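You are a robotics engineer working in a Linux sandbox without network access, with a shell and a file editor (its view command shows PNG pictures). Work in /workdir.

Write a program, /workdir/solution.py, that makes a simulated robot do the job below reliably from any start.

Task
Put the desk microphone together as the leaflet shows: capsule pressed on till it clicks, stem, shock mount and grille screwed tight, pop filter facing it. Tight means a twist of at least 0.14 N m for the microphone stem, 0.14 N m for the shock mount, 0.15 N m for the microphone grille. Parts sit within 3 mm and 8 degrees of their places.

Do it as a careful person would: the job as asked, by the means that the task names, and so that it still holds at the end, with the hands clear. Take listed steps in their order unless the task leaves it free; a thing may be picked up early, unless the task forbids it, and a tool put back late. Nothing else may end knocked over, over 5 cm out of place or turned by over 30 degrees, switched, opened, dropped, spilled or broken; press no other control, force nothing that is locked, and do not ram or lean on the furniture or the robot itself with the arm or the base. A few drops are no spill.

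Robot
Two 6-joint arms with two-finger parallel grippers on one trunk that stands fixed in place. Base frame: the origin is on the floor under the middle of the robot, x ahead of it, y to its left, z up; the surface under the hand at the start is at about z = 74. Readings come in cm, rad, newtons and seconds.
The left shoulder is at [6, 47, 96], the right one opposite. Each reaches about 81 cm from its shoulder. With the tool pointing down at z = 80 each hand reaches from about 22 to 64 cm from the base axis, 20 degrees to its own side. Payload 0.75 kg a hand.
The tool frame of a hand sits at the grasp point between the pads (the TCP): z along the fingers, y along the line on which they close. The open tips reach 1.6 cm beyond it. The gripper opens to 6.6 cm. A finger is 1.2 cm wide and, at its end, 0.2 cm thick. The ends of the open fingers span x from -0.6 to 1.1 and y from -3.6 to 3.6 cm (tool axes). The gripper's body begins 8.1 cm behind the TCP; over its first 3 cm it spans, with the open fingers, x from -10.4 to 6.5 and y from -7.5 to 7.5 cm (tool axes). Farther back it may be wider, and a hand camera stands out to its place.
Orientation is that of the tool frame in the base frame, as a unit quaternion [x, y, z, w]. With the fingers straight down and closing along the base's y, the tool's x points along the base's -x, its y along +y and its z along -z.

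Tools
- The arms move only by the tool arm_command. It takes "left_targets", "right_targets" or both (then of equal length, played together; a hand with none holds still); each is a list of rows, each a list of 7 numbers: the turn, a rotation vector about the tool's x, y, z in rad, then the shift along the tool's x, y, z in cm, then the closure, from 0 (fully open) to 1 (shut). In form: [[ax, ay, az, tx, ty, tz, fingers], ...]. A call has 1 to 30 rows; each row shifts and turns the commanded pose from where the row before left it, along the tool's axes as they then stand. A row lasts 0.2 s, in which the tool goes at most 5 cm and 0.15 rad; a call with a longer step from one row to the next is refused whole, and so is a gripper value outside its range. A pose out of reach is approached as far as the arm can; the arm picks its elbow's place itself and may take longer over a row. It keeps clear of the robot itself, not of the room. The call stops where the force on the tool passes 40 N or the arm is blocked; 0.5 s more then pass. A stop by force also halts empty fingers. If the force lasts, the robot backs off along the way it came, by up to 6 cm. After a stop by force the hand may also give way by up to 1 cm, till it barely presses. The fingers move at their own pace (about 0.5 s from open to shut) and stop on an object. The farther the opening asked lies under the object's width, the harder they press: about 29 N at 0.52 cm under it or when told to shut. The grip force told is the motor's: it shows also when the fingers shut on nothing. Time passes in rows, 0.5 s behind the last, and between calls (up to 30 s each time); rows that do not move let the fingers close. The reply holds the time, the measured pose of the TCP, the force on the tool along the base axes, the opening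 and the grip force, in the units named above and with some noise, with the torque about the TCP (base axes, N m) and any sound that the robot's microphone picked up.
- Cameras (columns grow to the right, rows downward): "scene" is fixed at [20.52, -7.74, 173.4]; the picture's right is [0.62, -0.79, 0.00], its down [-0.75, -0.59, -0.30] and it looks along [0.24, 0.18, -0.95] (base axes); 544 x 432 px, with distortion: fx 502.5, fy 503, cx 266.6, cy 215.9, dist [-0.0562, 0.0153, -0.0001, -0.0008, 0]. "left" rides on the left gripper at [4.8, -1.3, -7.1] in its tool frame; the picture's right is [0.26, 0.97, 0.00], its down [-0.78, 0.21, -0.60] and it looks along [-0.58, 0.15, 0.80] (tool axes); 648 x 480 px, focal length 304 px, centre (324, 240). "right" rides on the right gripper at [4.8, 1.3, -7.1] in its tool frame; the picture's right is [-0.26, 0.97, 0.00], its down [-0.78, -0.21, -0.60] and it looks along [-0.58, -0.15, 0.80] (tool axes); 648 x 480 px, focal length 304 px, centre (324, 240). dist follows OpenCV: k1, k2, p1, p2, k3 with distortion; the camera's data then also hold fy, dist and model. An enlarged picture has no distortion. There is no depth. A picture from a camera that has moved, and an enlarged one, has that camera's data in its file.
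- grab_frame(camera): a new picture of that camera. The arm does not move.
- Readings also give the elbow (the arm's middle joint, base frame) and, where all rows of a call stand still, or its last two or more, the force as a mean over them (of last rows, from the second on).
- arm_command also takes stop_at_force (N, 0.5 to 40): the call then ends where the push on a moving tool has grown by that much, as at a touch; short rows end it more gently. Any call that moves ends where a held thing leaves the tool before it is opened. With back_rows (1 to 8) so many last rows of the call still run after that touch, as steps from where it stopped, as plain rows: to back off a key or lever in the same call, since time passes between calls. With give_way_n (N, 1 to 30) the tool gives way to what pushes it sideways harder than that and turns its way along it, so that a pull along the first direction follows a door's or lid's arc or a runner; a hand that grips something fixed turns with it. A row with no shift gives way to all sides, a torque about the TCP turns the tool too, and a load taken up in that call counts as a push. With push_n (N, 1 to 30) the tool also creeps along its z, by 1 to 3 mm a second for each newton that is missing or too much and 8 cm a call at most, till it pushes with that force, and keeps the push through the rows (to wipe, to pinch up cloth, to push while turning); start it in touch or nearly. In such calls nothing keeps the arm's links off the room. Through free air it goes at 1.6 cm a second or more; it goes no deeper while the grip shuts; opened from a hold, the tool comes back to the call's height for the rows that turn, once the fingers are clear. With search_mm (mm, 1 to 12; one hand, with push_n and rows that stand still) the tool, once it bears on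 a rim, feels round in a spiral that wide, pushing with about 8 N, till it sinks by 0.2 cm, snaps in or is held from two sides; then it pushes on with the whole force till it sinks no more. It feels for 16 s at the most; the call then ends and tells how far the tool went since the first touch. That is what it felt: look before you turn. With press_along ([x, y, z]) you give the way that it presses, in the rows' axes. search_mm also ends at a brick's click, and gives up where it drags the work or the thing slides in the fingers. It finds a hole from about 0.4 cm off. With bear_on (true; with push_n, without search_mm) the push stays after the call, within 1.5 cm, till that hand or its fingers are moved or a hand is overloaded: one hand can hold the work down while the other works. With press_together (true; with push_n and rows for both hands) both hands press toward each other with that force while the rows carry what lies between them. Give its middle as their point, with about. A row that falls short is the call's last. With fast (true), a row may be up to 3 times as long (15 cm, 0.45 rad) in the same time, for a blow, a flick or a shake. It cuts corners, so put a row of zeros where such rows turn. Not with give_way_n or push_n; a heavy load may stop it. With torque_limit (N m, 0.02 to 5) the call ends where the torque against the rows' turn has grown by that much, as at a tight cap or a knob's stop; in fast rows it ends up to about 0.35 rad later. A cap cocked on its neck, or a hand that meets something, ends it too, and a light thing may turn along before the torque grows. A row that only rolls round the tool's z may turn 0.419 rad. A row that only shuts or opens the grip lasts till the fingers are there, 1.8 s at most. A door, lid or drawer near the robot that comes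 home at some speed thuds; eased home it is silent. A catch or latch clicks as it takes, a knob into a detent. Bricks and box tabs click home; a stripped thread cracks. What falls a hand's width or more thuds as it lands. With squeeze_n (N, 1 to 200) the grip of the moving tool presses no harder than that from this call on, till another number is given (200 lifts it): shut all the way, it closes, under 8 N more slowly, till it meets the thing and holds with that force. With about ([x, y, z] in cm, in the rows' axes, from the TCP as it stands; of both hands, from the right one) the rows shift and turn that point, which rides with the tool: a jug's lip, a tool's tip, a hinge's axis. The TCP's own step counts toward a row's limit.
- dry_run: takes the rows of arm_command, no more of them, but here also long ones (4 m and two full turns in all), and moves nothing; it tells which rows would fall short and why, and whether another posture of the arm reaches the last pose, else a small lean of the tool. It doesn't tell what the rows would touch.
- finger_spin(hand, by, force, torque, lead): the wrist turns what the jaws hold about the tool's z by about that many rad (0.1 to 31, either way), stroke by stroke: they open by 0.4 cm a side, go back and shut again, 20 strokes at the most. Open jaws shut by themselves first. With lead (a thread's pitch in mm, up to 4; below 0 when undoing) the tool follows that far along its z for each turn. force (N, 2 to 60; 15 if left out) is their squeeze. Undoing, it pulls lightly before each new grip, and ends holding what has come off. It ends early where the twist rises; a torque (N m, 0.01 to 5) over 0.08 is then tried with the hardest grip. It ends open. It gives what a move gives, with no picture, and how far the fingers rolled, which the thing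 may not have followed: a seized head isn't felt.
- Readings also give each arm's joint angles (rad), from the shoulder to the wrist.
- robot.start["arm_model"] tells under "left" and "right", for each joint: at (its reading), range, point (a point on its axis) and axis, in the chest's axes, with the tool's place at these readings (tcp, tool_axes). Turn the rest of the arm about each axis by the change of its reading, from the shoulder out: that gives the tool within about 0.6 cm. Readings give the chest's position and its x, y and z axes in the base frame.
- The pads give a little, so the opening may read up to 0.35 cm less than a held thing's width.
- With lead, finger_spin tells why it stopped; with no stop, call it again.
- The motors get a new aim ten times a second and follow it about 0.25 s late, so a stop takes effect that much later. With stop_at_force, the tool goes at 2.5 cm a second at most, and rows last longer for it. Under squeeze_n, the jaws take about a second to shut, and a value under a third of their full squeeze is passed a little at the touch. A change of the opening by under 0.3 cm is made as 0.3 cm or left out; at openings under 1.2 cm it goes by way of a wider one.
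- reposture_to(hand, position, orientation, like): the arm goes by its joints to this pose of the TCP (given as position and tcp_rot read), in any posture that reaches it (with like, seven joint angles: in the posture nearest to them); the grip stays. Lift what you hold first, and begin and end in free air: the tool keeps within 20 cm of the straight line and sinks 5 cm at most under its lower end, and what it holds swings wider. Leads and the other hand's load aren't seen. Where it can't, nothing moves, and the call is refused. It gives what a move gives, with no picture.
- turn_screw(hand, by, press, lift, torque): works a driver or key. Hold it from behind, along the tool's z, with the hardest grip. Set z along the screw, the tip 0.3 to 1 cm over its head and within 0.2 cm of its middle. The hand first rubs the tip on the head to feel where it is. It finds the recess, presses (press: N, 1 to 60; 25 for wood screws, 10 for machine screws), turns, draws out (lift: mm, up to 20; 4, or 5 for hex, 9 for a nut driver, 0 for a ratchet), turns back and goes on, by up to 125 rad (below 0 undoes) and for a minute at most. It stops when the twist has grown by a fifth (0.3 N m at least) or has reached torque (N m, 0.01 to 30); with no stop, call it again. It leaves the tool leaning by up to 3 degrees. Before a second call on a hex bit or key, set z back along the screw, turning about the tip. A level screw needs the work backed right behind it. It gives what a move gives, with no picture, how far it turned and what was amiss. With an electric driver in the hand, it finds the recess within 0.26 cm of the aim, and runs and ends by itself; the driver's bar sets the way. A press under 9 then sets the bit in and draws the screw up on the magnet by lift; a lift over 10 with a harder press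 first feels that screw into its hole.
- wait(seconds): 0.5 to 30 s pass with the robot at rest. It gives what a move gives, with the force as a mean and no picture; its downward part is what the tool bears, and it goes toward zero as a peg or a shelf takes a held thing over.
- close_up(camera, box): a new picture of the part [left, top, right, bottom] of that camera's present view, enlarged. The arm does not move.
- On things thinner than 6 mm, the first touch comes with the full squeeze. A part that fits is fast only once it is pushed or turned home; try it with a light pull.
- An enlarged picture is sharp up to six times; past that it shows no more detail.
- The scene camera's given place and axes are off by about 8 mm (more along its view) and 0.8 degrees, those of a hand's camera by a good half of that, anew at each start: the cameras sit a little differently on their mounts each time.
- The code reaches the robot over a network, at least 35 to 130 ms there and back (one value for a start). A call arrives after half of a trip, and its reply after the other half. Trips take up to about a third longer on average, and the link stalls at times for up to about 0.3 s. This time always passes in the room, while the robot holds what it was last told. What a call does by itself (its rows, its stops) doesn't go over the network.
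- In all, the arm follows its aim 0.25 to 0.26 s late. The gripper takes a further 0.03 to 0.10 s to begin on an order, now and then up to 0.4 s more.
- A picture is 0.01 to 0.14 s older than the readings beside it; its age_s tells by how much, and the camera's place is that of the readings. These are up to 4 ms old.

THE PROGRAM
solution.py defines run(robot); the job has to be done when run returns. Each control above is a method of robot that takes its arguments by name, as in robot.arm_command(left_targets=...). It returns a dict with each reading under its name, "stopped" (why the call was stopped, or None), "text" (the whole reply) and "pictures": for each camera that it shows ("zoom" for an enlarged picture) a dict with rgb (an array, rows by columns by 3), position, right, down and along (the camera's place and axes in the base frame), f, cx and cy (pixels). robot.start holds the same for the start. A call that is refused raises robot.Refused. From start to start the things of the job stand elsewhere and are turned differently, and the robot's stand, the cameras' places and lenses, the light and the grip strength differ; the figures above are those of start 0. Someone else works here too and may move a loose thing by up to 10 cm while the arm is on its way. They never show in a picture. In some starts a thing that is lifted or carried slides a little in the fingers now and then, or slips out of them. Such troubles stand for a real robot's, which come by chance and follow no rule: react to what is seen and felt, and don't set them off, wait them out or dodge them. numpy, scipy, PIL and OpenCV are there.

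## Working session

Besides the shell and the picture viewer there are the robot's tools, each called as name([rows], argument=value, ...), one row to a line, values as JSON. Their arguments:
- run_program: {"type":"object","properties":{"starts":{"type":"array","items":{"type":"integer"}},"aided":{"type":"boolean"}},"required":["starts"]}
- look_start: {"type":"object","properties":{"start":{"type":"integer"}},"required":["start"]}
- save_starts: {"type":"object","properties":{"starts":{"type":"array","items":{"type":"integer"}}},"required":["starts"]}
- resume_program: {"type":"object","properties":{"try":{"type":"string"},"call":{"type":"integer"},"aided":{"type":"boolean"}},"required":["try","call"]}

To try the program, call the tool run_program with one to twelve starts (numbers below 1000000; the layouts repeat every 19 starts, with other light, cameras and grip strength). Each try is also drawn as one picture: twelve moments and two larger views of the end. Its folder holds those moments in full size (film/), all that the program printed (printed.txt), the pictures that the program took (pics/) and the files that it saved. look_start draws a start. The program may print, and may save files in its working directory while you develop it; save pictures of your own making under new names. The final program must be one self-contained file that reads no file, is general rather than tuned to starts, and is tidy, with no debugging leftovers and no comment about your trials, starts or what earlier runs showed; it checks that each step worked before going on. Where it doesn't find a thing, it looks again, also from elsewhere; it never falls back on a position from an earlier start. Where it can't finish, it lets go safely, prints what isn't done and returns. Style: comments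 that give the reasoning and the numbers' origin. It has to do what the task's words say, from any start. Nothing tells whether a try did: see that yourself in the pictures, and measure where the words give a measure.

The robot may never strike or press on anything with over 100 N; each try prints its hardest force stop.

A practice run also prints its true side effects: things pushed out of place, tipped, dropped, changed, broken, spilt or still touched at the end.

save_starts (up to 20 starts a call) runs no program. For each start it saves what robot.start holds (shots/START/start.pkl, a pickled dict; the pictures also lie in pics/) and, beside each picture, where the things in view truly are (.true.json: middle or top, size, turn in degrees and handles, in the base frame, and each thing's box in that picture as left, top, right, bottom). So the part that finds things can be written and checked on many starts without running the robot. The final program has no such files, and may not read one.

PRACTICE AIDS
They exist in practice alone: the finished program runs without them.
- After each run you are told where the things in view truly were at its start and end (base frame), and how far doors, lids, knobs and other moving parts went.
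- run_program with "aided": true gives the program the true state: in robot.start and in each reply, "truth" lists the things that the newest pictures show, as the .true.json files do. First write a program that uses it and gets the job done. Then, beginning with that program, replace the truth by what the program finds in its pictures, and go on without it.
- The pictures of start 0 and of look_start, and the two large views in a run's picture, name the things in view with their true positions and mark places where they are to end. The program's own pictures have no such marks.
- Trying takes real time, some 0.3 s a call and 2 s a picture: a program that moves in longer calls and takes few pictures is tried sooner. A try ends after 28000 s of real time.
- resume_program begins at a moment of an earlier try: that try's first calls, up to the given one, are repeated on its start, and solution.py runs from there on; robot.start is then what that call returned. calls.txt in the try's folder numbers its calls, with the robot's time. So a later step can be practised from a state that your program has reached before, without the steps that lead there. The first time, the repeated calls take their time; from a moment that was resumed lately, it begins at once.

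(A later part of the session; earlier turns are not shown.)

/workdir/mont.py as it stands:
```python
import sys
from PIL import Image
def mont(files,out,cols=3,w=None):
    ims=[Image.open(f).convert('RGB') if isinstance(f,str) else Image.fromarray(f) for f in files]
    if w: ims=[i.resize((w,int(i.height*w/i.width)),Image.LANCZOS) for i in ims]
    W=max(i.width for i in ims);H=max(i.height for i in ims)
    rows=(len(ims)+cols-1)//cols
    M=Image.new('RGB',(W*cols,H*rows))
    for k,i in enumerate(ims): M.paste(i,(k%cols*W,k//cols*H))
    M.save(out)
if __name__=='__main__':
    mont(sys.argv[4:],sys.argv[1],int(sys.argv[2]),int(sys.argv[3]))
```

```bash
cd /workdir; cat src/h_join.py src/i_job.py; cat mk.sh; cat tmp/drop.py
```

```text
# ---------------------------------------------------------------- joining parts

def rolls(angle, step):
    """Rows that roll the tool by that angle, in steps of at most that size."""
    count = int(abs(angle) / step) + 1
    return [np.r_[0, 0, angle / count, 0, 0, 0]] * count


class Fitter(Handler):
    """Seats the parts and makes them fast."""

    def __init__(self, robot):
        super().__init__(robot)
        self.carried = set()  # the parts that have been over their seats
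        self.turned = collections.Counter()  # how far each screwed part has been turned since it was seated

    def inspect(self, picture, name):
        """Find the microphone, and then the part by itself, since it has play or may not be home.

        A part that sits askew, on the rim or beside its seat counts as loose again, at the pose found.
        Tells whether enough of the part was in view.
        """
        self.sight(picture)
        rise = 0 if name in self.fast else SEATS[name].rise
        home, picture = seat(name, self.poses), picture.behind(self.pieces([name]))
        fit, askew = (best_fit(picture, SHAPES[name], shift(0.6 * rise * UP) @ home,
                               [tilt, tilt, 0.01, aside, aside, up + rise / 3])
                      for tilt, aside, up in ((0.015, 0.12, 0.08), (0.2, 0.5, 0.7)))
        if fit.length < 4:
            return False
        off = difference(home, askew.pose)
        amiss = norm(off[:2]) > 8 * DEG or norm(off[3:5]) > 0.35 or off[5] > rise + 0.35
        if (name not in self.fast and amiss and askew.quality > max(0.55, fit.quality + 0.12)
                and not self.is_refuted(name, askew.pose)):
            self.built, self.poses[name] = [other for other in self.built if other != name], askew.pose
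            raise Askew(f"the {name} sits askew")
        if fit.quality < 0.4:
            raise Trouble(f"the {name} is not on its seat")
        self.poses[name] = fit.pose
        return True

    def tap(self, arm, goal, spot, rim, deepest):
        """Rise, come down over the spot and feel for the seat. The friction in the joints is steady only after
        some way in one direction, hence the run-up. Returns the height reached."""
        for _ in range(3):
            arm.move(shift(spot + UP * (rim + 1.1)) @ goal)
            if (arm.pose - goal)[2, 3] > rim + 0.4:
                break
        else:
            return -np.inf  # a thread has caught and holds the hand down
        arm.move(shift(spot + UP * (rim + 0.45)) @ goal)
        return arm.lower(shift(spot) @ goal, deepest)

    def feel(self, arm, name, goal):
        """Tap at the likeliest spots round the goal, where the part touches its seat, until it sinks in."""
        rim, needed = 0.0, 0.8
        if SEATS[name].rim - SEATS[name].home < 1.2:
            # These sink in by 0.3 to 0.6 cm, no more than the eye errs; a tap beside the hole tells the rim's height.
            rim, needed = self.tap(arm, goal, 0.5 * goal[:3, 1], 0.3, 1.2), 0.2
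        spots = grid(*[np.linspace(-0.6, 0.6, 31)] * 2)
        belief = np.exp(-0.5 * (norm(spots) / 0.2) ** 2)
        for _ in range(8):
            if self.tap(arm, goal, spots[belief.argmax()], rim, needed + 0.1 - rim) < rim - needed:
                return True
            # A part finds its hole from about 0.15 cm off, so the hole is unlikely to be that near to this tap.
            belief *= 1 - 0.9 * np.exp(-(norm((spots - (arm.pose - goal)[:3, 3])[:, :2]) / 0.15) ** 4)
        return False

    def aim(self, arm, spin):
        """The tool pose at which the load, turned by spin about its axis, just touches its seat."""
        name = arm.load
        return shift(UP * (SEATS[name].rim - SEATS[name].home)) @ seat(name, self.poses) @ spin @ inverse(arm.held)

    def outlook(self, arm, T):
        """A tool pose near T, as high, from which the camera sees about half of the load's support.

        From T itself the load may hide it, and under a leaning hand it lies beyond the picture's edge.
        """
        support, points, gap = SEATS[arm.load].support, self.obstacles(arm), arm.read("finger_gap")
        least, views = min(2, arm.clearance(arm.chain.angles(T), gap, points) - 0.3), [(-1, T)]
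        across, under = T[:3, 1] * [1, 1, 0], self.poses[support]
        for aside, back in itertools.product((0, 2.5, -2.5, 5, -5), (0, 3, 6, 9)):
            step = aside * across + back * np.cross(UP, across)
            halfway, P = (arm.chain.within(shift(share * step) @ T, 0.3) for share in (0.5, 1))
            if all(arm.chain.reaches(pose, 0.2) and arm.clearance(arm.chain.angles(pose), gap, points) > least
                   for pose in (halfway, P)):
                eye = (inverse(under) @ P @ arm.on_mount(arm.errors))[:3, 3]
                seen = arm.would_see(P, apply(under, outline(SHAPES[support], eye, 0.2)[0]), self.pieces([support]))
                views.append((min(0.5, seen.mean()) - 0.015 * norm(step), P))
        return max(views, key=lambda view: view[0])[1]

    def line_up(self, arm, spin):
        """Come down to 1.5 cm over the seat, seeing load and seat in the same pictures; returns the aim."""
        name, support = arm.load, SEATS[arm.load].support
        for height in (2.2, 1.5):
            arm.glide(self.outlook(arm, shift(height * UP) @ self.aim(arm, spin)))
            if support == "base":
                self.sight(self.measure(arm))
            else:
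                self.inspect(self.measure(arm), support)
        goal = self.aim(arm, spin)
        arm.glide(shift(1.5 * UP) @ goal)
        return goal

    def insert(self, name, way):
        """Carry the load to its seat, let it sink in as far as it goes under a few newtons, and let go."""
        arm, depth = way.arm, SEATS[name].rim - SEATS[name].home
        spin = turn(UP * (bearing(way.pose[:, 0]) - bearing(seat(name, self.poses)[:, 0])))
        self.carried.add(name)
        self.left.clicked = self.right.clicked = False
        self.travel(arm, arm.chain.angles(arm.chain.within(shift(3.5 * UP) @ self.aim(arm, spin), 0.3)))
        for _ in range(4):
            goal = self.line_up(arm, spin)
            if name == "foam" or self.feel(arm, name, goal):  # the foam centres itself on the grille's dome
                break
        else:
            arm.glide(shift(2.5 * UP) @ goal)
            raise Trouble(f"the {name} doesn't find its seat")
        if name == "foam":  # narrowed, it jams at the foot of the dome; set free between the fingers, it slides on
            arm.lower(goal, 1.1, 0.35)
            arm.fingers(way.grasp.width + 0.3)
        else:
            arm.ease()
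            arm.lower(arm.pose, depth, 0.4)
        self.let_go(arm, opening(way.grasp.width))
        self.poses[name], self.turned[name] = seat(name, self.poses), 0
        self.built.append(name)
        self.inspect(self.look(arm), name)
        arm.move(arm.chain.backed(arm.pose, 3))

    def come_over(self, name, tool):
        """Bring the open right hand over a seated part; tool gives its pose for the work from the part's."""
        arm = self.right
        self.travel(arm, arm.chain.angles(arm.chain.backed(tool(self.poses[name]), 5)))
        self.inspect(self.look(arm), name)
        arm.glide(arm.chain.backed(tool(self.poses[name]), 4))

    def steady_body(self):
        """The body turns freely in the mount, so the left hand holds it while the grille is screwed on."""
        arm = self.left
        self.use(arm)
        cost, T = self.steadying(self.poses)
        if cost == np.inf:
            raise Trouble("the left hand can't get at the body")
        arm.fingers(OPEN)
        self.travel(arm, arm.chain.angles(arm.chain.backed(T, 7)))
        for back in (7, 4):
            arm.glide(arm.chain.backed(T, back))
            before = middle("body", self.poses["body"])
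            self.inspect(self.look(arm), "body")
            T = shift(middle("body", self.poses["body"]) - before) @ T
        self.close_at(arm, T, "body", GRIPS["body"][1])

    def twist(self, arm):
        """The torque against tightening (N m)."""
        return -np.dot(arm.read("wrist_torque"), arm.pose[:3, 2])

    def stroke(self, arm):
        """Roll on to the stroke's end; tells whether the thread has come tight on the way.

        A free thread takes up to 0.1 N m and the reading errs by 0.05, so tight is 0.35 N m, which leaves
        well over the 0.15 asked. Or it is 0.25 N m kept up for 0.3 rad: then the base turns, or the pads slip.
        """
        while arm.q[5] < STROKE - 0.1:
            if arm.send(rolls(min(STROKE - arm.q[5], 2.8), 0.1), torque_limit=0.18, about=TWIST_AXIS.tolist()):
                twists = []
                while len(twists) < 10 or (len(twists) < 30 and max(twists[-3:]) > 0.17):
                    arm.send(rolls(0.02, 0.1))
                    twists.append(self.twist(arm))
                    if np.mean(twists[-2:]) > 0.35 or sum(twist > 0.25 for twist in twists) >= 15:
                        return True
        return False

    def unscrew(self, arm, name):
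        """Undo all that was turned and a little more, so that the part drops into the start of its thread."""
        left = self.turned.pop(name) + 0.5
        while True:
            angle = min(left, arm.q[5] + STROKE + 0.5)
            arm.send(rolls(-angle, 0.1), about=TWIST_AXIS.tolist())
            left -= angle
            if left <= 0:
                return
            arm.fingers(OPEN)
            arm.send(rolls(STROKE - arm.q[5], 0.4), about=TWIST_AXIS.tolist())
            arm.fingers(0)

    def screw(self, name):
        """Turn the part home in strokes of 0.7 turns; the threads take three to five turns."""
        arm, width = self.right, TWISTS[name][1]

        def tool(pose):  # from above, heights are seen best on the whole microphone
            return twisting_pose(arm, name, placed(pose, np.r_[pose[:2, 3], seat(name, self.poses)[2, 3]]), -STROKE)

        if name == "grille":
            self.steady_body()
        else:
            self.use(arm)
        arm.fingers(OPEN)
        self.come_over(name, tool)
        for _ in range(12):
            arm.glide(shift(2.2 * UP) @ tool(self.poses[name]))
            self.inspect(self.look(arm), name)  # each stroke may shove the base a little
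            self.close_at(arm, tool(self.poses[name]), name, width)
            arm.lower(arm.pose, 0.6)  # a light push, or the hand may creep up and lift the part off its thread
            tight = self.stroke(arm)
            self.turned[name] += arm.q[5] + STROKE
            if tight and self.turned[name] < 1.5 * 2 * np.pi:  # so early, the thread is crossed: begin anew
                self.unscrew(arm, name)
                tight = False
            if tight:
                break
            arm.ease()
            arm.fingers(OPEN)
            arm.glide(shift(2.2 * UP) @ arm.pose, 1.2)  # clear of the part, which a rubbing finger would undo
            arm.send(rolls(-STROKE - arm.q[5], 0.4))
        self.let_go(arm, OPEN, 5)
        if name == "grille":
            self.let_go(self.left, OPEN, 7)
        self.sight(self.look(arm), 0.25)  # the base turns along once the thread is tight
        if not tight:
            raise Trouble(f"the {name} doesn't come tight")

    def press(self, name, forces):
        """Press the part down with the shut fingertips, harder and harder until it clicks."""
        arm = self.right

        def tool(pose):  # the middle of the fingertips, on the axis of the seat and as high as the part's top
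            top = seat(name, self.poses)[:3, 3] * [1, 1, 0] + UP * (pose[2, 3] + HEIGHT[name])
            return placed(hand_pose(arm.heading(top)), top) @ shift([-PAD[0], 0, -1.6])

        self.use(arm)
        arm.fingers(OPEN)
        self.come_over(name, tool)
        arm.fingers(0)
        arm.glide(shift(1.2 * UP) @ tool(self.poses[name]))
        goal = tool(seat(name, self.poses))
        arm.lower(goal, 0.8)
        for force in forces:
            if not arm.clicked:
                arm.send([np.zeros(6)] * 5, push_n=force)
        arm.forget_slack()
        arm.glide(shift(3 * UP) @ arm.pose)
        arm.fingers(OPEN)
        self.inspect(self.look(arm), name)

    def fasten(self, name):
        """The body, the post and the filter just rest on their seats."""
        if name in TWISTS:
            self.screw(name)
        elif name == "capsule":
            self.press(name, (10, 16, 20, 24, 27, 30, 30))  # it takes 20 to 24 N
            if not any(arm.clicked for arm in self.arms):
                raise Trouble("the capsule doesn't click")
        elif name == "foam" and (self.poses[name] - seat(name, self.poses))[2, 3] > 0.15:  # mostly it slides home
            self.press(name, (6,))
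            if (self.poses[name] - seat(name, self.poses))[2, 3] > 0.35:
                raise Trouble("the foam is not all the way down")
        self.fast.append(name)


# ---------------------------------------------------------------- the job

class Job(Fitter):
    """The steps in their order, and what is done when one fails."""

    explored = False

    def calibrate(self):
        """Look at the base from ten sides and rolls with each hand; returns those pictures, truly placed."""
        calibration = self.calibration = Calibration(self.arms, levelled("base", self.poses["base"]))
        shots = []
        for arm in self.arms:
            self.use(arm)
            pictures, count = [], 0
            for k, roll in enumerate((0, 70, 140, 100, 30, -40, -110, -140, -70, 0)):
                view = (0, 25, -25)[k % 3], (20, 45)[k % 2], roll, (26, 32, 32, 26)[k % 4]
                for picture in self.view(arm, calibration.base()[:3, 3], *view):
                    span = 0.24 if count == 0 else 0.12 if count < 4 else 0.04  # the aim gets surer with each view
                    guess = sighted(picture, SHAPES["base"], calibration.base(), span)
                    fit = Fit(picture, SHAPES["base"], guess, [0.15] * 3 + [3] * 3, 0.7)
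                    pictures.append(picture)
                    shots.append((arm, arm.q - arm.errors[:6], picture))
                    if fit.quality > 0.5:
                        calibration.add_base(arm, picture, fit)
                        count += 1
            if count < 6:
                raise Trouble(f"the {arm.side} hand doesn't see the base well enough")
            calibration.add_fingers(arm, pictures)
        for arm, q, picture in shots:
            T = arm.chain.tool(q + arm.errors[:6])
            picture.pose, picture.blockers = T @ arm.on_mount(arm.errors), finger_pieces(T, OPEN)
        return [picture for _, _, picture in shots]

    def search(self, names, pictures):
        """Find these parts; those that don't show may have fallen over, and are then looked for from elsewhere."""
        self.identify(names, pictures)
        for aside in (None, 25, -25):
            missing = [name for name in names if name not in self.poses]
            if missing and aside:
                pictures[1:1] = self.sweep(aside)
            self.identify(missing, pictures[:7], fallen=True)
        if "rack" in self.poses:
            rack = self.poses.pop("rack")
            self.poses |= {name: rack @ T for name, T in RACKED.items()}

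    def require(self, names):
        for name in names:
            if name not in self.poses:
                self.refuted.clear()  # a look that failed may have been wrong
                raise Trouble(f"the {name} is nowhere to be seen")

    def explore(self):
        """Find the base, calibrate the arms on it, then find the other parts and map what else stands about."""
        self.poses = {}
        self.search(["base"], [self.overview()])
        self.require(["base"])
        pictures, scene, before = self.calibrate(), self.overview(), self.poses["base"]
        score, after = self.judge("base", before, [scene])
        if score < 0.4 or norm(difference(before, after)[2:5] * [7, 1, 1]) > 0.5:
            raise Trouble("the base has been moved during the calibration")
        self.scene = scene.pose = self.calibration.base() @ inverse(before) @ self.scene
        self.poses["base"] = self.calibration.base()
        pictures = [scene] + self.sweep() + pictures
        self.search(["rack", *ROUND], pictures)
        self.chart(pictures)
        self.at_first = scene, scene.mask(self.pieces())
        self.explored = True

    def check_seat(self, name):
        """Look from the side whether the part is on its seat, askew on it, or not there."""
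        for arm, aside in ((self.right, -25), (self.left, 0), (self.right, 25)):
            self.use(arm)
            home = self.poses[name] = seat(name, self.poses)
            pictures = self.view(arm, middle(name, home), aside, 45, distance=26)
            del self.poses[name]
            with contextlib.suppress(Trouble):
                for picture in pictures:
                    if self.inspect(picture, name):
                        self.built.append(name)
            if name in self.poses:
                return

    def check_stance(self, name):
        """From above, a part on its head looks like one that stands; views from two sides tell."""
        place = middle(name, self.poses[name])
        arm = min(self.arms, key=lambda arm: abs(norm((place - arm.chain.shoulder)[:2]) - 55))
        self.use(arm)
        pictures = [picture for aside in (-25, 25) for picture in self.view(arm, place, aside, 50, distance=26)]
        score, pose = max((self.judge(name, resting(name, place, *stance), pictures) for stance in stances(name, True)),
                          key=lambda one: one[0])
        if score > 0.35:
            self.poses[name] = pose

    def survey(self):
        """Check on every part, and search for those that are not where they were."""
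        pictures = [self.overview()] + self.sweep()
        for name in [name for name in self.poses if name not in self.built[1:]]:
            score, pose = self.judge(name, self.poses[name], pictures)
            if score < 0.3 or norm(middle(name, pose) - middle(name, self.poses[name])) > 1.2:
                del self.poses[name]
        self.poses = {name: T for name, T in self.poses.items() if name not in self.built[1:]}
        self.search(["base"], pictures)
        self.require(["base"])
        while self.fast[-1] in ("body", "foam", "post", "filter"):  # these only rest on their seats
            self.fast.pop()
        self.built = self.fast.copy()
        self.poses |= {name: self.poses["base"] @ BUILT[name] for name in self.built}
        askew = {}
        for name in ORDER[len(self.fast) - 1:]:
            if name in self.carried and SEATS[name].support in self.built and not self.on_table(name):
                self.check_seat(name)
                if name in self.poses and name not in self.built:
                    askew[name] = self.poses.pop(name)
        missing = [name for name in ORDER if name not in self.poses]
        self.identify(askew, pictures, fallen=True)  # one picture's word is taken only if the part lies nowhere else
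        self.poses = askew | self.poses
        self.search(["rack"] * (not RACKED.keys() & self.poses.keys()) + missing, pictures)
        self.others = self.others[self.outside_parts(self.others)]
        for name in missing:
            if self.on_table(name):
                self.check_stance(name)

    def prepare(self, name):
        """Have the microphone where the hands can do this step, and the part where one hold takes it to its seat."""
        if (self.spot is None or norm((self.site - self.poses["base"])[:2, 3]) > 3
                or name not in self.built and cheapest(self.seatings(name, self.onward(name)))[0] == np.inf):
            self.choose_site()
            self.arrange([])
            self.slide()
            self.arrange([])
        if name not in self.built and self.carriage(name)[0] >= 10:
            self.arrange([name])

    def work(self):
        self.require(ORDER)
        for name in ORDER[len(self.fast) - 1:]:
            for _ in range(4):
                with contextlib.suppress(Askew):  # then the part is simply taken off and put on again
                    self.prepare(name)
                    if name not in self.built:
                        _, pick, put = self.carriage(name)
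                        self.take(name, pick)
                        with self.blaming(self.misled, name, put, Trouble):
                            self.insert(name, put)
                    self.fasten(name)
                    break
                self.recover()
            else:
                raise Trouble(f"the {name} doesn't sit straight")
        self.use(None)

    def unload(self, arm):
        """Set the load down on a free spot, in whatever stance the present hold allows, or else where it is."""
        name = arm.load
        spots = self.spots(name, arm.pose[:3, 3])
        ways = (self.holds(name, resting(name, spot, *stance)).way(arm.way.key)
                for some in (spots[:12], spots[12::3]) for stance in stances(name, True)[::3] for spot in some)
        try:
            self.put(next(way for way in ways if way.cost < np.inf))
        except (Trouble, StopIteration):
            if arm.load and arm.read("finger_gap") > 0.3:
                arm.lower(arm.pose, arm.pose[2, 3] - TABLE)

    def recover(self):
        """Get both hands empty and clear, whatever they were doing."""
        for arm in reversed(self.arms):
            if arm.load and arm.read("finger_gap") > 0.3:
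                self.unload(arm)
            if abs(arm.q - self.homes[arm]).max() > 0.1:
                self.let_go(arm, opening(arm.read("finger_gap")))
        self.use(None)
        for arm in self.arms:
            arm.fingers(OPEN)

    def persist(self):
        """After any trouble, let go, look at everything again and go on from what is found."""
        for attempt in range(20):
            try:
                if attempt:
                    self.recover()
                if not self.explored:
                    self.explore()
                elif attempt:
                    self.survey()
                return self.work()
            except (Trouble, self.robot.Refused, np.linalg.LinAlgError) as trouble:
                print(f"Looking again: {trouble}.")
        with contextlib.suppress(Trouble, self.robot.Refused):
            self.recover()
        print("Not done:", ", ".join(name for name in ORDER if name not in self.fast) or "taking the hands away")


def run(robot):
    Job(robot).persist()
#!/bin/bash
# mk.sh [final | RUN CALL [extra.py]]
cd /workdir; cat src/[a-i]_*.py > solution.py
if [ "$1" != final ]; then cat dev/wrap.py >> solution.py
  if [ -n "$1" ]; then echo "RESUME=('$1',$2,True)" >> solution.py; [ -n "$3" ] && cat $3 >> solution.py; else echo "RESUME=None" >> solution.py; fi
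fi
python3 -c "import solution" ; rm -f log.txt
DROPS = os.environ.get('DROPS', 'filter post body mount capsule grille foam stem').split()
def droptest(job):
    if not hasattr(job, 'todo'):
        job.rng = np.random.default_rng(int(abs(job.poses['base'][0, 3]) * 1000)); job.todo = list(job.rng.permutation(DROPS)); job.last = None; job.tries = 0
    job.require(ORDER)
    if job.spot is None: job.choose_site(); job.arrange([]); job.slide()
    while True:
        if job.last:
            job.tries += 1
            if job.tries < 6:
                for _ in range(3):
                    with contextlib.suppress(Askew):
                        if job.carriage(job.last)[0] >= 10: job.arrange([job.last])
                        break
                    job.recover()
                job.robot.grab_frame(camera='scene'); log('RESULT ok', job.last, job.tries, tr(job.last), f'{job.carriage(job.last)[0]:.1f}')
            else: log('RESULT FAILED', job.last)
            job.last = None
        if not job.todo or time.time() - Dev.t0 > 2700: return
        name = str(job.todo.pop()); _, pick, put = job.carriage(name)
        if pick is None: log('RESULT skip', name); continue
        job.take(name, pick); arm = pick.arm
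        path = job.route(arm, arm.chain.angles(arm.chain.within(shift(6 * UP) @ put.pose @ put.grasp.tool, .3))); k = int(job.rng.integers(4, len(path) - 2))
        arm.follow(path[:k]); z = (arm.pose @ arm.held)[:3, 3]; arm.gap = OPEN; arm.follow(path[k:k + 3]); arm.fingers(0); job.robot.wait(seconds=3); job.robot.grab_frame(camera='scene')
        log('RESULT DROP', name, 'from', z, 'to', tr(name)); job.last, job.tries = name, 0
        raise Trouble('dropped')
Job.work = droptest
def persist(self):
    for attempt in range(50):
        try:
            if attempt: self.recover()
            if not self.explored: self.explore()
            elif attempt: self.survey()
            return self.work()
        except (Trouble, self.robot.Refused) as trouble:
            if 'nowhere' in str(trouble):
                self.lost = getattr(self, 'lost', 0) + 1
                if self.lost > 2: return log('RESULT LOST', trouble)
Job.persist = persist
```

```bash
cd /workdir; cat dev/wrap.py; cat sum.sh; cat tmp/st.py; cat tmp/lib.py | head -60; ls runs | tail -12; df -h /workdir | tail -1
```

```text
# ======== DEV WRAPPER
import pickle, time, os, sys, glob, traceback, resource
np.set_printoptions(suppress=True, linewidth=220, precision=2)
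LOG = open('log.txt', 'w')
class Dev: lines = set(); calls = 0; t = 0; truth = {}; fits = []; pics = []; n = 0; job = None; cpu0 = time.process_time(); t0 = time.time()
def log(*a): print(f'{Dev.calls:4d} {Dev.t:5.0f}', *a, file=LOG, flush=True)
NAMES={'microphone base':'base','microphone stem':'stem','shock mount':'mount','microphone body':'body','microphone capsule':'capsule','microphone grille':'grille','foam windshield':'foam','pop filter post':'post','pop filter':'filter','peg board':'board'}
def truth_pose(t):
    T = turn(UP * t['yaw'] * DEG) @ turn(Y * t['tilt'] * DEG); return placed(T, t['centre'] - T[:3, 2] * t['size'][2] / 2)
def tr(n):
    t = Dev.truth.get(n); return t and (t['centre'], t['yaw'], t['tilt'])
def err(n, T):
    t = Dev.truth.get(n)
    return None if t is None else (apply(T, UP * t['size'][2] / 2) - t['centre']).round(2)
class Proxy:
    def __init__(s, r): s.r = r; s.start = r.start; s.Refused = r.Refused
    def __getattr__(s, k):
        f = getattr(s.r, k)
        def call(**kw):
            r = f(**kw); Dev.calls += 1; Dev.t = r.get('time', Dev.t)
            if 'pictures' in r and r['pictures']:
                Dev.truth = {NAMES[t['name']]: t for t in r.get('truth') or [] if t['name'] in NAMES}; Dev.n += 1; Dev.raw = next(iter(r['pictures'].values()))['position']
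            if r.get('stopped') and 'torque grew' not in r['stopped']: log('   STOP', r['stopped'][:150])
            for l in r.get('text', '').split('\n'):
                if 'leant' in l or 'out of reach' in l or 'struck' in l: log('   NOTE', l[:170])
            if r.get('heard'): log('   HEARD', r['heard'])
            return r
        return call
def draw(pic, solids, T, size=300):
    o = (255 * (pic.smooth / 255) ** .7).astype('u1')
    uv = pic.outline(solids, T, 4 / pic.scale(T[:3, 3]))[1]
    if not len(uv): return cv2.resize(o, (size, size))
    c = (uv.min(0) + uv.max(0)) / 2; k = min(3, .75 * size / np.ptp(uv, axis=0).max().clip(1))
    o = cv2.warpAffine(o, np.c_[np.eye(2) * k, size / 2 - k * c], (size, size), flags=cv2.INTER_CUBIC)
    for u in (uv - c) * k + size / 2: cv2.circle(o, tuple((u * 16).astype(int).tolist()), 12, (255, 0, 0), -1, cv2.LINE_AA, 4)
    return o
_bf = best_fit
def best_fit(picture, solids, guess, sigma, *a, **k):
    f = _bf(picture, solids, guess, sigma, *a, **k); n = next((n for n in SHAPES if SHAPES[n] is solids), 'foam' if len(solids) == 1 else 'built'); who = sys._getframe(1).f_code.co_name.replace('<genexpr>', sys._getframe(2).f_code.co_name[:4] + ('LS' if sigma[3] == .6 else 'L' if max(sigma[:2]) > .1 else ''))
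    d = difference(guess, f.pose); m = 'base' if n == 'built' else n; tag = f'{Dev.calls:04d}_{who}_{n}'
    log(f'   {who} {n} q{f.quality:.2f} l{f.length:.0f} d', (d[:3] / DEG).round(1), d[3:], 'err', err(m, f.pose), 'tilt', Dev.truth.get(m, {}).get('tilt'), 'pic', Dev.n)
    os.makedirs('fits', exist_ok=True); im = draw(picture, solids, f.pose); cv2.putText(im, f'{tag} {f.quality:.2f}', (3, 12), 0, .42, (255, 255, 0), 1, cv2.LINE_AA); cv2.imwrite(f'fits/{tag}.jpg', im[..., ::-1])
    pickle.dump(dict(raw=Dev.raw, n=Dev.n, f=picture.focal, c=picture.centre, pose=picture.pose, name=n, guess=guess, sigma=sigma, a=a, k=k, fit=f.pose, truth=Dev.truth, fast=list(Dev.job.fast),
        blockers=[(next(((m, i) for m in SHAPES for i, x in enumerate(SHAPES[m]) if x is s), None) or ('finger', ([x for _, x in FINGERS] + GRIPPER).index(s)), T) for s, T in picture.blockers]), open(f'fits/{tag}.pkl', 'wb'))
    return f
def desc(w):
    T = w.pose @ w.grasp.tool; return f"{w.arm.side[0]} lean{np.degrees(np.arcsin(-T[2,0])):.0f} c{w.cost:.1f} at{w.pose[:3,3].round(1)} q{w.arm.chain.angles(T).round(1)}"
def checkpoint(job, tag):
    if not (tag == 'explored' or SAVE): return
    r = job.robot; job.robot = job.left.robot = job.right.robot = None
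    job.left.picture = job.right.picture = None; F = job.calibration.fingers; job.calibration.fingers = {}
    class P(pickle.Pickler):
        def reducer_override(s, o):
            return (str, ('@' + o.__name__,)) if False else NotImplemented
        def persistent_id(s, o): return o.__name__ if isinstance(o, type) and globals().get(o.__name__) is o and o.__module__ == __name__ else None
    P(open(f'state_{Dev.calls}.pkl', 'wb')).dump(job); job.robot = job.left.robot = job.right.robot = r; job.calibration.fingers = F
    log('CHECKPOINT', tag, f'cpu {time.process_time()-Dev.cpu0:.0f} real {time.time()-Dev.t0:.0f} mem {resource.getrusage(0).ru_maxrss>>10}')
def hook(cls, name, before=None, after=None):
    f = getattr(cls, name, None)
    if f is None: return
    def g(self, *a, **k):
        if before: before(self, *a, **k)
        r = f(self, *a, **k)
        if after: after(self, r, *a, **k)
        return r
    setattr(cls, name, g)
def show_poses(j, *a, **k):
    j.robot.grab_frame(camera='scene') if AIDED else 0
    log('poses', *[f'{n}{j.poses[n][:2,3].round()}{"" if j.poses[n][2,2]>.9 else "L"}:{err(n, j.poses[n])}' for n in j.poses], 'others', len(j.others))
AIDED = False; SAVE = False
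hook(Job, 'calibrate', after=lambda j, r, *a: log('calibrated', len(j.calibration.sightings), 'rms', j.calibration.misfit(np.r_[j.left.errors, j.right.errors, j.calibration.change])[:6*len(j.calibration.sightings)].std().round(2), *[(a.errors[:6] / DEG).round(1) for a in j.arms], err('base', j.calibration.base())))
hook(Job, 'explore', after=lambda j, r: (show_poses(j), checkpoint(j, 'explored')))
hook(Job, 'survey', before=lambda j, *a: checkpoint(j, 'survey'), after=show_poses)
hook(Job, 'choose_site', after=lambda j, r: log('site', apply(j.site, STUD)))
hook(Job, 'grip', before=lambda j, n, w: (checkpoint(j, 'grip ' + n), log('GRIP', n, desc(w))), after=lambda j, r, n, w: log('   gap', w.arm.read('finger_gap')))
hook(Job, 'put', before=lambda j, w: log('PUT', desc(w)))
hook(Job, 'insert', before=lambda j, n, w: log('INSERT', n, desc(w)))
hook(Job, 'fasten', before=lambda j, n: (checkpoint(j, 'fasten ' + n)))
hook(Job, 'tap', after=lambda j, r, arm, goal, spot, rim, deep: log('   tap', spot[:2], 'at', (arm.pose - goal)[:3, 3], 'F', arm.read('force')))
hook(Job, 'let_go', before=lambda j, arm, *a: log('   let go', arm.side, arm.load, arm.load and (arm.pose @ arm.held)[:3, 3], 'F', arm.read('force')))
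TW = []
hook(Arm, 'lower', after=lambda a, r, goal, deepest, give=.25: (give != .25 or a.gap == 0 and not a.load) and log('   lowered', round(r, 2), 'of', round(deepest, 2), 'F', a.read('force')))
hook(Job, 'close_at', after=lambda j, r, arm, T, n, w: n in j.built and n != 'base' and log('   close', n, apply(inverse(arm.pose), middle(n, j.poses[n]))))
hook(Job, 'outlook', after=lambda j, r, arm, T: log('   outlook', round(float((r - T)[:3, 3] @ T[:3, 1]), 1), round(float(norm((r - T)[:3, 3])), 1)))
hook(Job, 'check_stance', after=lambda j, r, n: log('   stance', n, round(np.degrees(np.arccos(np.clip(j.poses[n][2, 2], -1, 1)))), err(n, j.poses[n]), tr(n)))
hook(Job, 'twist', after=lambda j, r, arm: TW.append(round(float(r), 2)))
hook(Job, 'stroke', after=lambda j, r, arm: (log('   stroke', r, f'end {-np.dot(arm.read("wrist_torque"), arm.pose[:3, 2]):.2f} roll {arm.q[5]:.2f} gap', arm.read('finger_gap'), arm.pose[:3, 3], 'F', arm.read('force'), TW), TW.clear()))
hook(Job, 'recover', before=lambda j, *a: log('TROUBLE', *a))
_init = Trouble.__init__
def _trouble(s, *a): _init(s, *a); log('!! trouble:', *a)
Trouble.__init__ = _trouble
hook(Job, '__init__', after=lambda j, r, robot: setattr(Dev, 'job', j))
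_run = run
def run(robot):
    global AIDED
    AIDED = 'truth' in robot.start
    proxy = Proxy(robot)
    try:
        if RESUME:
            class U(pickle.Unpickler):
                def persistent_load(s, n): return globals()[n]
            job = Dev.job = U(open(f'/workdir/runs/{RESUME[0]}/state_{RESUME[1]}.pkl', 'rb')).load(); Dev.calls = RESUME[1]; AIDED = RESUME[2]; job.explored = True
            job.robot = job.left.robot = job.right.robot = proxy
            resumed(job)
        else:
            _run(proxy)
    except BaseException:
        log(traceback.format_exc()[-1500:])
    log('END', Dev.job.fast, f'cpu {time.process_time()-Dev.cpu0:.0f} real {time.time()-Dev.t0:.0f} mem {resource.getrusage(0).ru_maxrss>>10}')
def resumed(job): job.persist()
# sum.sh RUNPREFIX : troubles and ends
for d in runs/$1*; do echo "== $d"; grep -a "trouble\|END\|Error\|STOP\|NOTE\|HEARD" $d/log.txt | grep -v "HEARD snap\|except (" | cut -c1-${3:-150} | head -${2:-14}; done
import sys,pickle,glob,os,time
for f in sorted(glob.glob('/workdir/src/[a-i]_*.py')): exec(compile(open(f).read(),f,'exec'))
np.set_printoptions(suppress=True,linewidth=220,precision=2)
class U(pickle.Unpickler):
    def persistent_load(s, n): return globals()[n]
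def state(run): return U(open(sorted(glob.glob(f'/workdir/runs/{run}/state_*.pkl'),key=lambda f:int(f.split('_')[-1][:-4]))[0],'rb')).load()
def desc(w):
    T = w.pose @ w.grasp.tool; return f"{w.arm.side[0]} lean{np.degrees(np.arcsin(-T[2,0])):.0f} c{w.cost:.1f} at{w.pose[:3,3].round(1)} q{w.arm.chain.angles(T).round(1)}"
import pickle,glob,sys,time,os
sys.path.insert(0,'/workdir')
from mont import mont
for f in os.environ.get('SRC','a_head b_shapes c_vision d_arm e_cell f_plan').split(): exec(compile(open(f'/workdir/src/{f}.py').read(),f,'exec'))
np.set_printoptions(suppress=True,linewidth=220,precision=2)
NAMES={'microphone base':'base','microphone stem':'stem','shock mount':'mount','microphone body':'body','microphone capsule':'capsule','microphone grille':'grille','foam windshield':'foam','pop filter post':'post','pop filter':'filter','peg board':'board'}
def truth_pose(t):
    T = turn(UP * t['yaw'] * DEG) @ turn(Y * t['tilt'] * DEG); return placed(T, t['centre'] - T[:3, 2] * t['size'][2] / 2)
RUNS={int(d.split('start')[1]):d for d in sorted(glob.glob('/workdir/runs/04[56]_*'))}
def load(st):
    D=pickle.load(open(RUNS[st]+'/data.pkl','rb'))
    class R: start=D['start']
    D['robot']=R; D['P']={NAMES[n]:truth_pose(t) for n,t in D['truth'].items() if n in NAMES}
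    for n,T in D['P'].items():
        if n not in('stem','post','filter'): T[2,3]=74
    for k,p in enumerate(D['pics']): p['rgb']=cv2.imread(f'{RUNS[st]}/k{k}.png')[...,::-1].copy()
    return D
def handpic(arm,p):
    T=arm.chain.tool(p['q']+arm.errors[:6])
    arm.readings={arm.side+'_position':arm.chain.tool(p['q'])[:3,3],arm.side+'_tcp_rot':Rotation.from_matrix(arm.chain.tool(p['q'])[:3,:3]).as_quat(),arm.side+'_finger_gap':6.6,arm.side+'_joint angles':np.insert(p['q']*arm.chain.signs,2,0)}
    return Picture(p,T@arm.on_mount(arm.errors),[(s,T@shift(Y*k*p['gap']/2)) for k,s in FINGERS])
def draw(pic,solids,T,size=260,im=None,col=(255,0,0),zoom=None):
    o=(255*(pic.smooth/255)**.7).astype('u1') if im is None else im
    uv=pic.outline(solids,T,3/pic.scale(T[:3,3]))[1]
    if not len(uv): return np.zeros((size,size,3),'u1')
    c=(uv.min(0)+uv.max(0))/2; k=zoom or min(4,.85*size/np.ptp(uv,axis=0).max())
    o=cv2.warpAffine(o,np.c_[np.eye(2)*k,size/2-k*c],(size,size),flags=cv2.INTER_CUBIC)
    for u in (uv-c)*k+size/2: cv2.circle(o,tuple((u*16).astype(int).tolist()),12,col,-1,cv2.LINE_AA,4)
    return o
import json
def loadfit(path):
    d=pickle.load(open(path,'rb')); run=os.path.dirname(os.path.dirname(path))
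    files=sorted(glob.glob(run+'/pics/*.png'),key=lambda f:int(os.path.basename(f).split('_')[0]))
    if 'raw' in d: f=min((f for f in files if 'zoom' not in f and 'scene' not in f),key=lambda f:norm(np.array(json.load(open(f[:-3]+'json'))['position'])-d['raw']))
    else: f=files[d['n']]
    rgb=cv2.imread(f)[...,::-1].copy()
    bl=[((([x for _,x in FINGERS]+GRIPPER)[i] if m=='finger' else SHAPES[m][min(i,len(SHAPES[m])-1)]),T) for (m,i),T in d['blockers']]
    d['rgb']=rgb; d['file']=f; d['pic']=Picture(dict(rgb=rgb,f=d['f'],cx=d['c'][0],cy=d['c'][1]),d['pose'],bl)
    return d
065_start13
065_start14
065_start15
065_start17
065_start18
065_start3
066_start19
066_start22
066_start25
066_start26
066_start30
066_start31
/dev/vda        252G   12G   70G  15% /
```

```bash
cd /workdir; ./mk.sh; tail -2 solution.py
```

```text
def resumed(job): job.persist()
RESUME=None
```

run_program(starts=[20,24,27,21,23,28], aided=true)

```text
start 20: the program ran to its end; ended at 1765 s after 1248 calls; force stops 0; side effects: none; picture: runs/067_start20/film.png
truly, at the start (base frame, cm): microphone base middle [43.3, -3.0, 75.6], turned 86.0 degrees; microphone body middle [62.6, -7.8, 78.6], turned 104.0 degrees; foam windshield middle [41.4, -15.4, 76.8], turned -94.0 degrees; pop filter post middle [52.8, -16.1, 81.0], turned -76.0 degrees; pop filter middle [54.8, -24.4, 80.2], turned -76.0 degrees; microphone stem middle [48.9, 17.6, 75.2], turned 83.0 degrees; shock mount middle [67.9, 20.7, 76.2], turned -75.0 degrees; microphone capsule middle [54.7, -4.5, 74.9], turned -64.0 degrees; microphone grille middle [41.7, 11.9, 76.2], turned -143.0 degrees; red sign letter middle [47.5, 26.0, 77.6], turned -98.0 degrees; wooden grip middle [53.0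, -66.0, 77.7], turned -90.0 degrees; pink sign letter middle [48.0, 35.5, 77.6], turned -75.0 degrees; purple sign letter middle [47.5, 45.0, 77.6], turned -102.0 degrees
truly, at the end (base frame, cm): microphone base middle [38.0, -12.7, 75.6], turned 128.0 degrees; microphone body middle [36.7, -13.7, 86.1], turned -129.0 degrees; foam windshield middle [36.8, -13.7, 92.4], turned -48.0 degrees; pop filter post middle [41.9, -9.6, 81.1], turned 39.0 degrees; pop filter middle [41.9, -9.6, 90.5], turned -53.0 degrees; shock mount middle [36.7, -13.7, 82.1], turned -146.0 degrees; microphone grille middle [36.7, -13.7, 91.6], turned -133.0 degrees; purple sign letter middle [47.5, 45.0, 77.6], turned -102.0 degrees; orange sign letter middle [48.0, 54.5, 77.6], turned 80.0 degrees; pink sign letter middle [48.0, 35.5, 77.6], turned -75.0 degrees; blue sign letter middle [47.5, 64.0, 77.6], turned -80.0 degrees; red sign letter middle [47.5, 26.0, 77.6], turned -98.0 degrees; sign rail middle [58.0, 45.0, 75.5], turned -90.0 degrees; wooden grip middle [53.0, -66.0, 77.7], turned -90.0 degrees

start 24: the program ran to its end; ended at 1678 s after 1190 calls; force stops 0; side effects: none; picture: runs/067_start24/film.png
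truly, at the start (base frame, cm): microphone base middle [57.2, 2.5, 75.6], turned 179.0 degrees; microphone body middle [46.3, 17.9, 78.6], turned -167.0 degrees; foam windshield middle [30.7, -17.6, 76.8], turned -76.0 degrees; pop filter middle [55.5, -20.7, 80.2], turned -68.0 degrees; microphone stem middle [63.2, 21.4, 75.2], turned -177.0 degrees; shock mount middle [28.3, -6.6, 76.2], turned 103.0 degrees; microphone capsule middle [46.7, 7.8, 74.9], turned -121.0 degrees; microphone grille middle [39.9, 2.7, 76.2], turned 67.0 degrees; peg board middle [54.2, -17.4, 75.2], turned -68.0 degrees; red sign letter middle [42.5, 26.0, 77.6], turned -98.0 degrees; pink sign letter middle [43.0, 35.5, 77.6], turned -75.0 degrees; microphone leaflet middle [75.7, -11.3, 87.3], turned -89.0 degrees; green sign letter middle [63.5, 30.0, 77.6], turned 105.0 degrees; purple sign letter middle [42.5, 45.0, 77.6], turned -102.0 degrees
truly, at the end (base frame, cm): microphone base middle [33.2, -6.9, 75.6], turned 133.0 degrees; microphone body middle [32.0, -8.0, 86.1], turned 146.0 degrees; foam windshield middle [32.0, -7.9, 92.4], turned -45.0 degrees; pop filter middle [36.8, -3.4, 90.5], turned -47.0 degrees; shock mount middle [32.0, -8.0, 82.1], turned 93.0 degrees; microphone grille middle [32.0, -8.0, 91.6], turned 49.0 degrees; purple sign letter middle [42.5, 45.0, 77.6], turned -102.0 degrees; orange sign letter middle [43.0, 54.5, 77.6], turned 80.0 degrees; pink sign letter middle [43.0, 35.5, 77.6], turned -75.0 degrees; blue sign letter middle [42.5, 64.0, 77.6], turned -80.0 degrees; wooden grip middle [48.0, -66.0, 77.7], turned -90.0 degrees; red sign letter middle [42.5, 26.0, 77.6], turned -98.0 degrees; sign rail middle [53.0, 45.0, 75.5], turned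 -90.0 degrees

start 27: the program ran to its end; ended at 4240 s after 2029 calls; force stops 0; side effects: none; picture: runs/067_start27/film.png
truly, at the start (base frame, cm): microphone base middle [59.7, 5.0, 75.6], turned 93.0 degrees; microphone body middle [65.4, -10.7, 78.6], turned 140.0 degrees; foam windshield middle [36.9, 10.3, 76.8], turned 161.0 degrees; pop filter post middle [55.0, -9.5, 81.0], turned -102.0 degrees; pop filter middle [53.2, -17.9, 80.2], turned -102.0 degrees; microphone stem middle [30.6, 22.2, 75.2], turned -166.0 degrees; shock mount middle [38.8, 21.4, 76.2], turned -73.0 degrees; microphone capsule middle [48.0, 20.4, 74.9], turned 83.0 degrees; microphone grille middle [59.9, 20.8, 76.2], turned -119.0 degrees; wooden grip middle [48.0, -56.0, 77.7], turned -90.0 degrees; red sign letter middle [42.5, 36.0, 77.6], turned -98.0 degrees; pink sign letter middle [43.0, 45.5, 77.6], turned -75.0 degrees; purple sign letter middle [42.5, 55.0, 77.6], turned -102.0 degrees
truly, at the end (base frame, cm): microphone base middle [31.8, -3.4, 75.6], turned 105.0 degrees; microphone body middle [30.2, -3.8, 86.1], turned -134.0 degrees; foam windshield middle [36.9, 10.3, 76.8], turned 161.0 degrees; pop filter post middle [55.0, -9.5, 81.0], turned -102.0 degrees; pop filter middle [53.2, -17.9, 80.2], turned -102.0 degrees; microphone stem middle [30.3, -3.9, 78.5], turned 168.0 degrees; shock mount middle [30.3, -3.9, 82.1], turned -115.0 degrees; microphone capsule middle [49.4, -31.7, 75.0], turned 130.0 degrees; microphone grille middle [59.9, 20.8, 76.2], turned -119.0 degrees; wooden grip middle [48.0, -56.0, 77.7], turned -90.0 degrees; red sign letter middle [42.5, 36.0, 77.6], turned -98.0 degrees; sign rail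 middle [53.0, 55.0, 75.5], turned -90.0 degrees
Looking again: the capsule is not on its seat.
Looking again: the capsule is nowhere to be seen.
Looking again: the capsule is nowhere to be seen.
Looking again: the capsule is nowhere to be seen.
Looking again: the capsule is nowhere to be seen.
Looking again: the fingers have missed the capsule.
Looking again: the capsule is not where it was expected.
Looking again: the capsule is not where it was expected.
Looking again: the capsule is nowhere to be seen.
Looking again: the capsule is nowhere to be seen.
Looking again: the capsule is not where it was expected.
Looking again: the capsule is not where it was expected.
Looking again: the capsule is nowhere to be seen.
Looking again: the capsule is not where it was expected.
Looking again: the capsule is not where it was expected.
Looking again: the capsule is nowhere to be seen.
Looking again: the fingers have missed the capsule.
Looking again: the capsule is not where it was expected.
Looking again: the capsule is not where it was expected.
Looking again: the capsule is nowhere to be seen.
Not done: body, capsule, grille, foam, post, filter

start 21: the program ran to its end; ended at 1540 s after 1110 calls; force stops 0; side effects: none; picture: runs/067_start21/film.png
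truly, at the start (base frame, cm): microphone base middle [56.8, -1.0, 75.6], turned 101.0 degrees; microphone body middle [41.8, 1.7, 78.6], turned 81.0 degrees; foam windshield middle [43.0, -13.7, 76.8], turned -68.0 degrees; pop filter post middle [57.6, -13.6, 81.0], turned -86.0 degrees; pop filter middle [58.1, -22.1, 80.2], turned -86.0 degrees; microphone stem middle [51.7, 9.2, 75.2], turned 1.0 degrees; shock mount middle [57.2, 16.3, 76.2], turned 77.0 degrees; microphone capsule middle [44.0, 12.7, 74.9], turned 103.0 degrees; microphone grille middle [33.1, 13.0, 76.2], turned 176.0 degrees; red sign letter middle [42.5, 26.0, 77.6], turned -98.0 degrees; pink sign letter middle [43.0, 35.5, 77.6], turned -75.0 degrees; purple sign letter middle [42.5, 45.0, 77.6], turned -102.0 degrees; green sign letter middle [63.5, 30.0, 77.6], turned 105.0 degrees
truly, at the end (base frame, cm): microphone base middle [38.4, -7.7, 75.6], turned 96.0 degrees; microphone body middle [36.8, -7.8, 86.1], turned 49.0 degrees; foam windshield middle [36.8, -7.8, 92.4], turned -52.0 degrees; pop filter post middle [43.4, -7.1, 81.1], turned 6.0 degrees; pop filter middle [43.4, -7.1, 90.5], turned -84.0 degrees; shock mount middle [36.8, -7.8, 82.1], turned -3.0 degrees; microphone grille middle [36.8, -7.8, 91.6], turned 152.0 degrees; purple sign letter middle [42.5, 45.0, 77.6], turned -102.0 degrees; orange sign letter middle [43.0, 54.5, 77.6], turned 80.0 degrees; pink sign letter middle [43.0, 35.5, 77.6], turned -75.0 degrees; blue sign letter middle [42.5, 64.0, 77.6], turned -80.0 degrees; red sign letter middle [42.5, 26.0, 77.6], turned -98.0 degrees; sign rail middle [53.0, 45.0, 75.5], turned -90.0 degrees; wooden grip middle [48.0, -66.0, 77.7], turned -90.0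 degrees; grey sign letter middle [63.0, 40.0, 77.6], turned -85.0 degrees; yellow sign letter middle [63.5, 50.0, 77.6], turned -78.0 degrees

start 23: the program ran to its end; ended at 1704 s after 1315 calls; force stops 0; side effects: none; picture: runs/067_start23/film.png
truly, at the start (base frame, cm): microphone base middle [55.4, -5.2, 75.6], turned -95.0 degrees; microphone body middle [46.5, 9.6, 78.6], turned 46.0 degrees; foam windshield middle [41.4, -7.8, 76.8], turned 164.0 degrees; pop filter post middle [56.7, -17.4, 81.0], turned -91.0 degrees; pop filter middle [56.5, -25.9, 80.2], turned -91.0 degrees; microphone stem middle [40.7, -25.1, 75.2], turned -80.0 degrees; shock mount middle [60.2, 8.2, 76.2], turned 172.0 degrees; microphone capsule middle [50.1, -25.5, 74.9], turned 136.0 degrees; microphone grille middle [32.6, 4.1, 76.2], turned -2.0 degrees; red sign letter middle [42.5, 26.0, 77.6], turned -98.0 degrees; pink sign letter middle [43.0, 35.5, 77.6], turned -75.0 degrees; peg board middle [56.6, -22.4, 75.2], turned -91.0 degrees; green sign letter middle [63.5, 30.0, 77.6], turned 105.0 degrees; purple sign letter middle [42.5, 45.0, 77.6], turned -102.0 degrees
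truly, at the end (base frame, cm): microphone base middle [36.6, -6.7, 75.6], turned -108.0 degrees; microphone body middle [38.1, -7.2, 86.1], turned 56.0 degrees; foam windshield middle [38.2, -7.2, 92.4], turned 141.0 degrees; pop filter post middle [31.9, -5.1, 81.1], turned -107.0 degrees; pop filter middle [31.9, -5.1, 90.5], turned -109.0 degrees; shock mount middle [38.1, -7.2, 82.1], turned 86.0 degrees; microphone grille middle [38.1, -7.2, 91.6], turned -8.0 degrees; purple sign letter middle [42.5, 45.0, 77.6], turned -102.0 degrees; pink sign letter middle [43.0, 35.5, 77.6], turned -75.0 degrees; red sign letter middle [42.5, 26.0, 77.6], turned -98.0 degrees; sign rail middle [53.0, 45.0, 75.5], turned -90.0 degrees; wooden grip middle [48.0, -66.0, 77.7], turned -90.0 degrees; grey sign letter middle [63.0, 40.0, 77.6], turned -85.0 degrees
Looking again: the mount doesn't find its seat.

start 28: the program ran to its end; ended at 1533 s after 1073 calls; force stops 0; side effects: none; picture: runs/067_start28/film.png
truly, at the start (base frame, cm): microphone base middle [56.7, 0.5, 75.6], turned 91.0 degrees; microphone body middle [41.5, -16.4, 78.6], turned -21.0 degrees; foam windshield middle [41.2, 7.2, 76.8], turned 149.0 degrees; pop filter post middle [51.3, -18.2, 81.0], turned -51.0 degrees; pop filter middle [56.7, -24.8, 80.2], turned -51.0 degrees; microphone stem middle [43.0, -1.2, 75.2], turned -86.0 degrees; shock mount middle [50.2, 11.1, 76.2], turned 6.0 degrees; microphone capsule middle [57.1, 10.7, 74.9], turned 41.0 degrees; microphone grille middle [37.8, -26.4, 76.2], turned -125.0 degrees; peg board middle [54.5, -22.1, 75.2], turned -51.0 degrees; red sign letter middle [42.5, 26.0, 77.6], turned -98.0 degrees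; pink sign letter middle [43.0, 35.5, 77.6], turned -75.0 degrees
truly, at the end (base frame, cm): microphone base middle [38.5, -9.5, 75.6], turned 99.0 degrees; microphone body middle [36.8, -9.8, 86.1], turned -7.0 degrees; foam windshield middle [36.8, -9.7, 92.4], turned 161.0 degrees; pop filter post middle [43.3, -8.6, 81.1], turned 100.0 degrees; pop filter middle [43.4, -8.7, 90.5], turned 99.0 degrees; shock mount middle [36.8, -9.8, 82.1], turned 9.0 degrees; microphone grille middle [36.8, -9.8, 91.6], turned -111.0 degrees; purple sign letter middle [42.5, 45.0, 77.6], turned -102.0 degrees; orange sign letter middle [43.0, 54.5, 77.6], turned 80.0 degrees; pink sign letter middle [43.0, 35.5, 77.6], turned -75.0 degrees; red sign letter middle [42.5, 26.0, 77.6], turned -98.0 degrees; sign rail middle [53.0, 45.0, 75.5], turned -90.0 degrees; wooden grip middle [48.0, -66.0, 77.7], turned -90.0 degrees; grey sign letter middle [63.0, 40.0, 77.6], turned -85.0 degrees; yellow sign letter middle [63.5, 50.0, 77.6], turned -78.0 degrees
Looking again: the base is not where it was expected.
```

```bash
cd /workdir; grep -an "GRIP capsule\|INSERT capsule\|trouble" runs/067_start27/log.txt | head -20 | cut -c1-170; cat lg.sh
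```

```text
207: 632   981 GRIP capsule l lean10 c2.0 at[48.6 20.2 74. ] q[-0.6  0.7  1.5  0.   0.7 -0. ]
214: 654  1012 INSERT capsule l lean10 c1.9 at[31.3 -4.7 89.8] q[-1.1  0.7  0.9 -0.   1.3  0. ]
237: 680  1046 !! trouble: the capsule is not on its seat
246: 716  1106 !! trouble: the capsule is not on its seat
250: 720  1123 !! trouble: the capsule is not on its seat
254: 724  1139 !! trouble: the capsule is not on its seat
256: 755  1234 !! trouble: the capsule is nowhere to be seen
265: 790  1294 !! trouble: the capsule is not on its seat
269: 794  1311 !! trouble: the capsule is not on its seat
273: 798  1328 !! trouble: the capsule is not on its seat
275: 829  1425 !! trouble: the capsule is nowhere to be seen
284: 864  1485 !! trouble: the capsule is not on its seat
288: 868  1502 !! trouble: the capsule is not on its seat
292: 872  1518 !! trouble: the capsule is not on its seat
294: 903  1612 !! trouble: the capsule is nowhere to be seen
303: 938  1671 !! trouble: the capsule is not on its seat
307: 942  1688 !! trouble: the capsule is not on its seat
311: 946  1705 !! trouble: the capsule is not on its seat
313: 977  1802 !! trouble: the capsule is nowhere to be seen
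322:1012  1862 !! trouble: the capsule is not on its seat
# lg.sh RUNDIR FROMCALL TOCALL [grep -v pattern] [width]
awk -v a=$2 -v b=$3 '$1+0>=a && $1+0<=b' runs/$1/log.txt | grep -av "CHECKPOINT\|LINE\|TROUBLE${4:+\\|$4}" | sed 's/ tilt 0 pic.*//; s/ pic [0-9]*$//; s/  */ /g; s/^ *\([0-9]*\) [0-9]* /\1 /; s/\[ /[/g; s/ \]/]/g; s/<genexpr>/meas/' | cut -c1-${5:-200}
```

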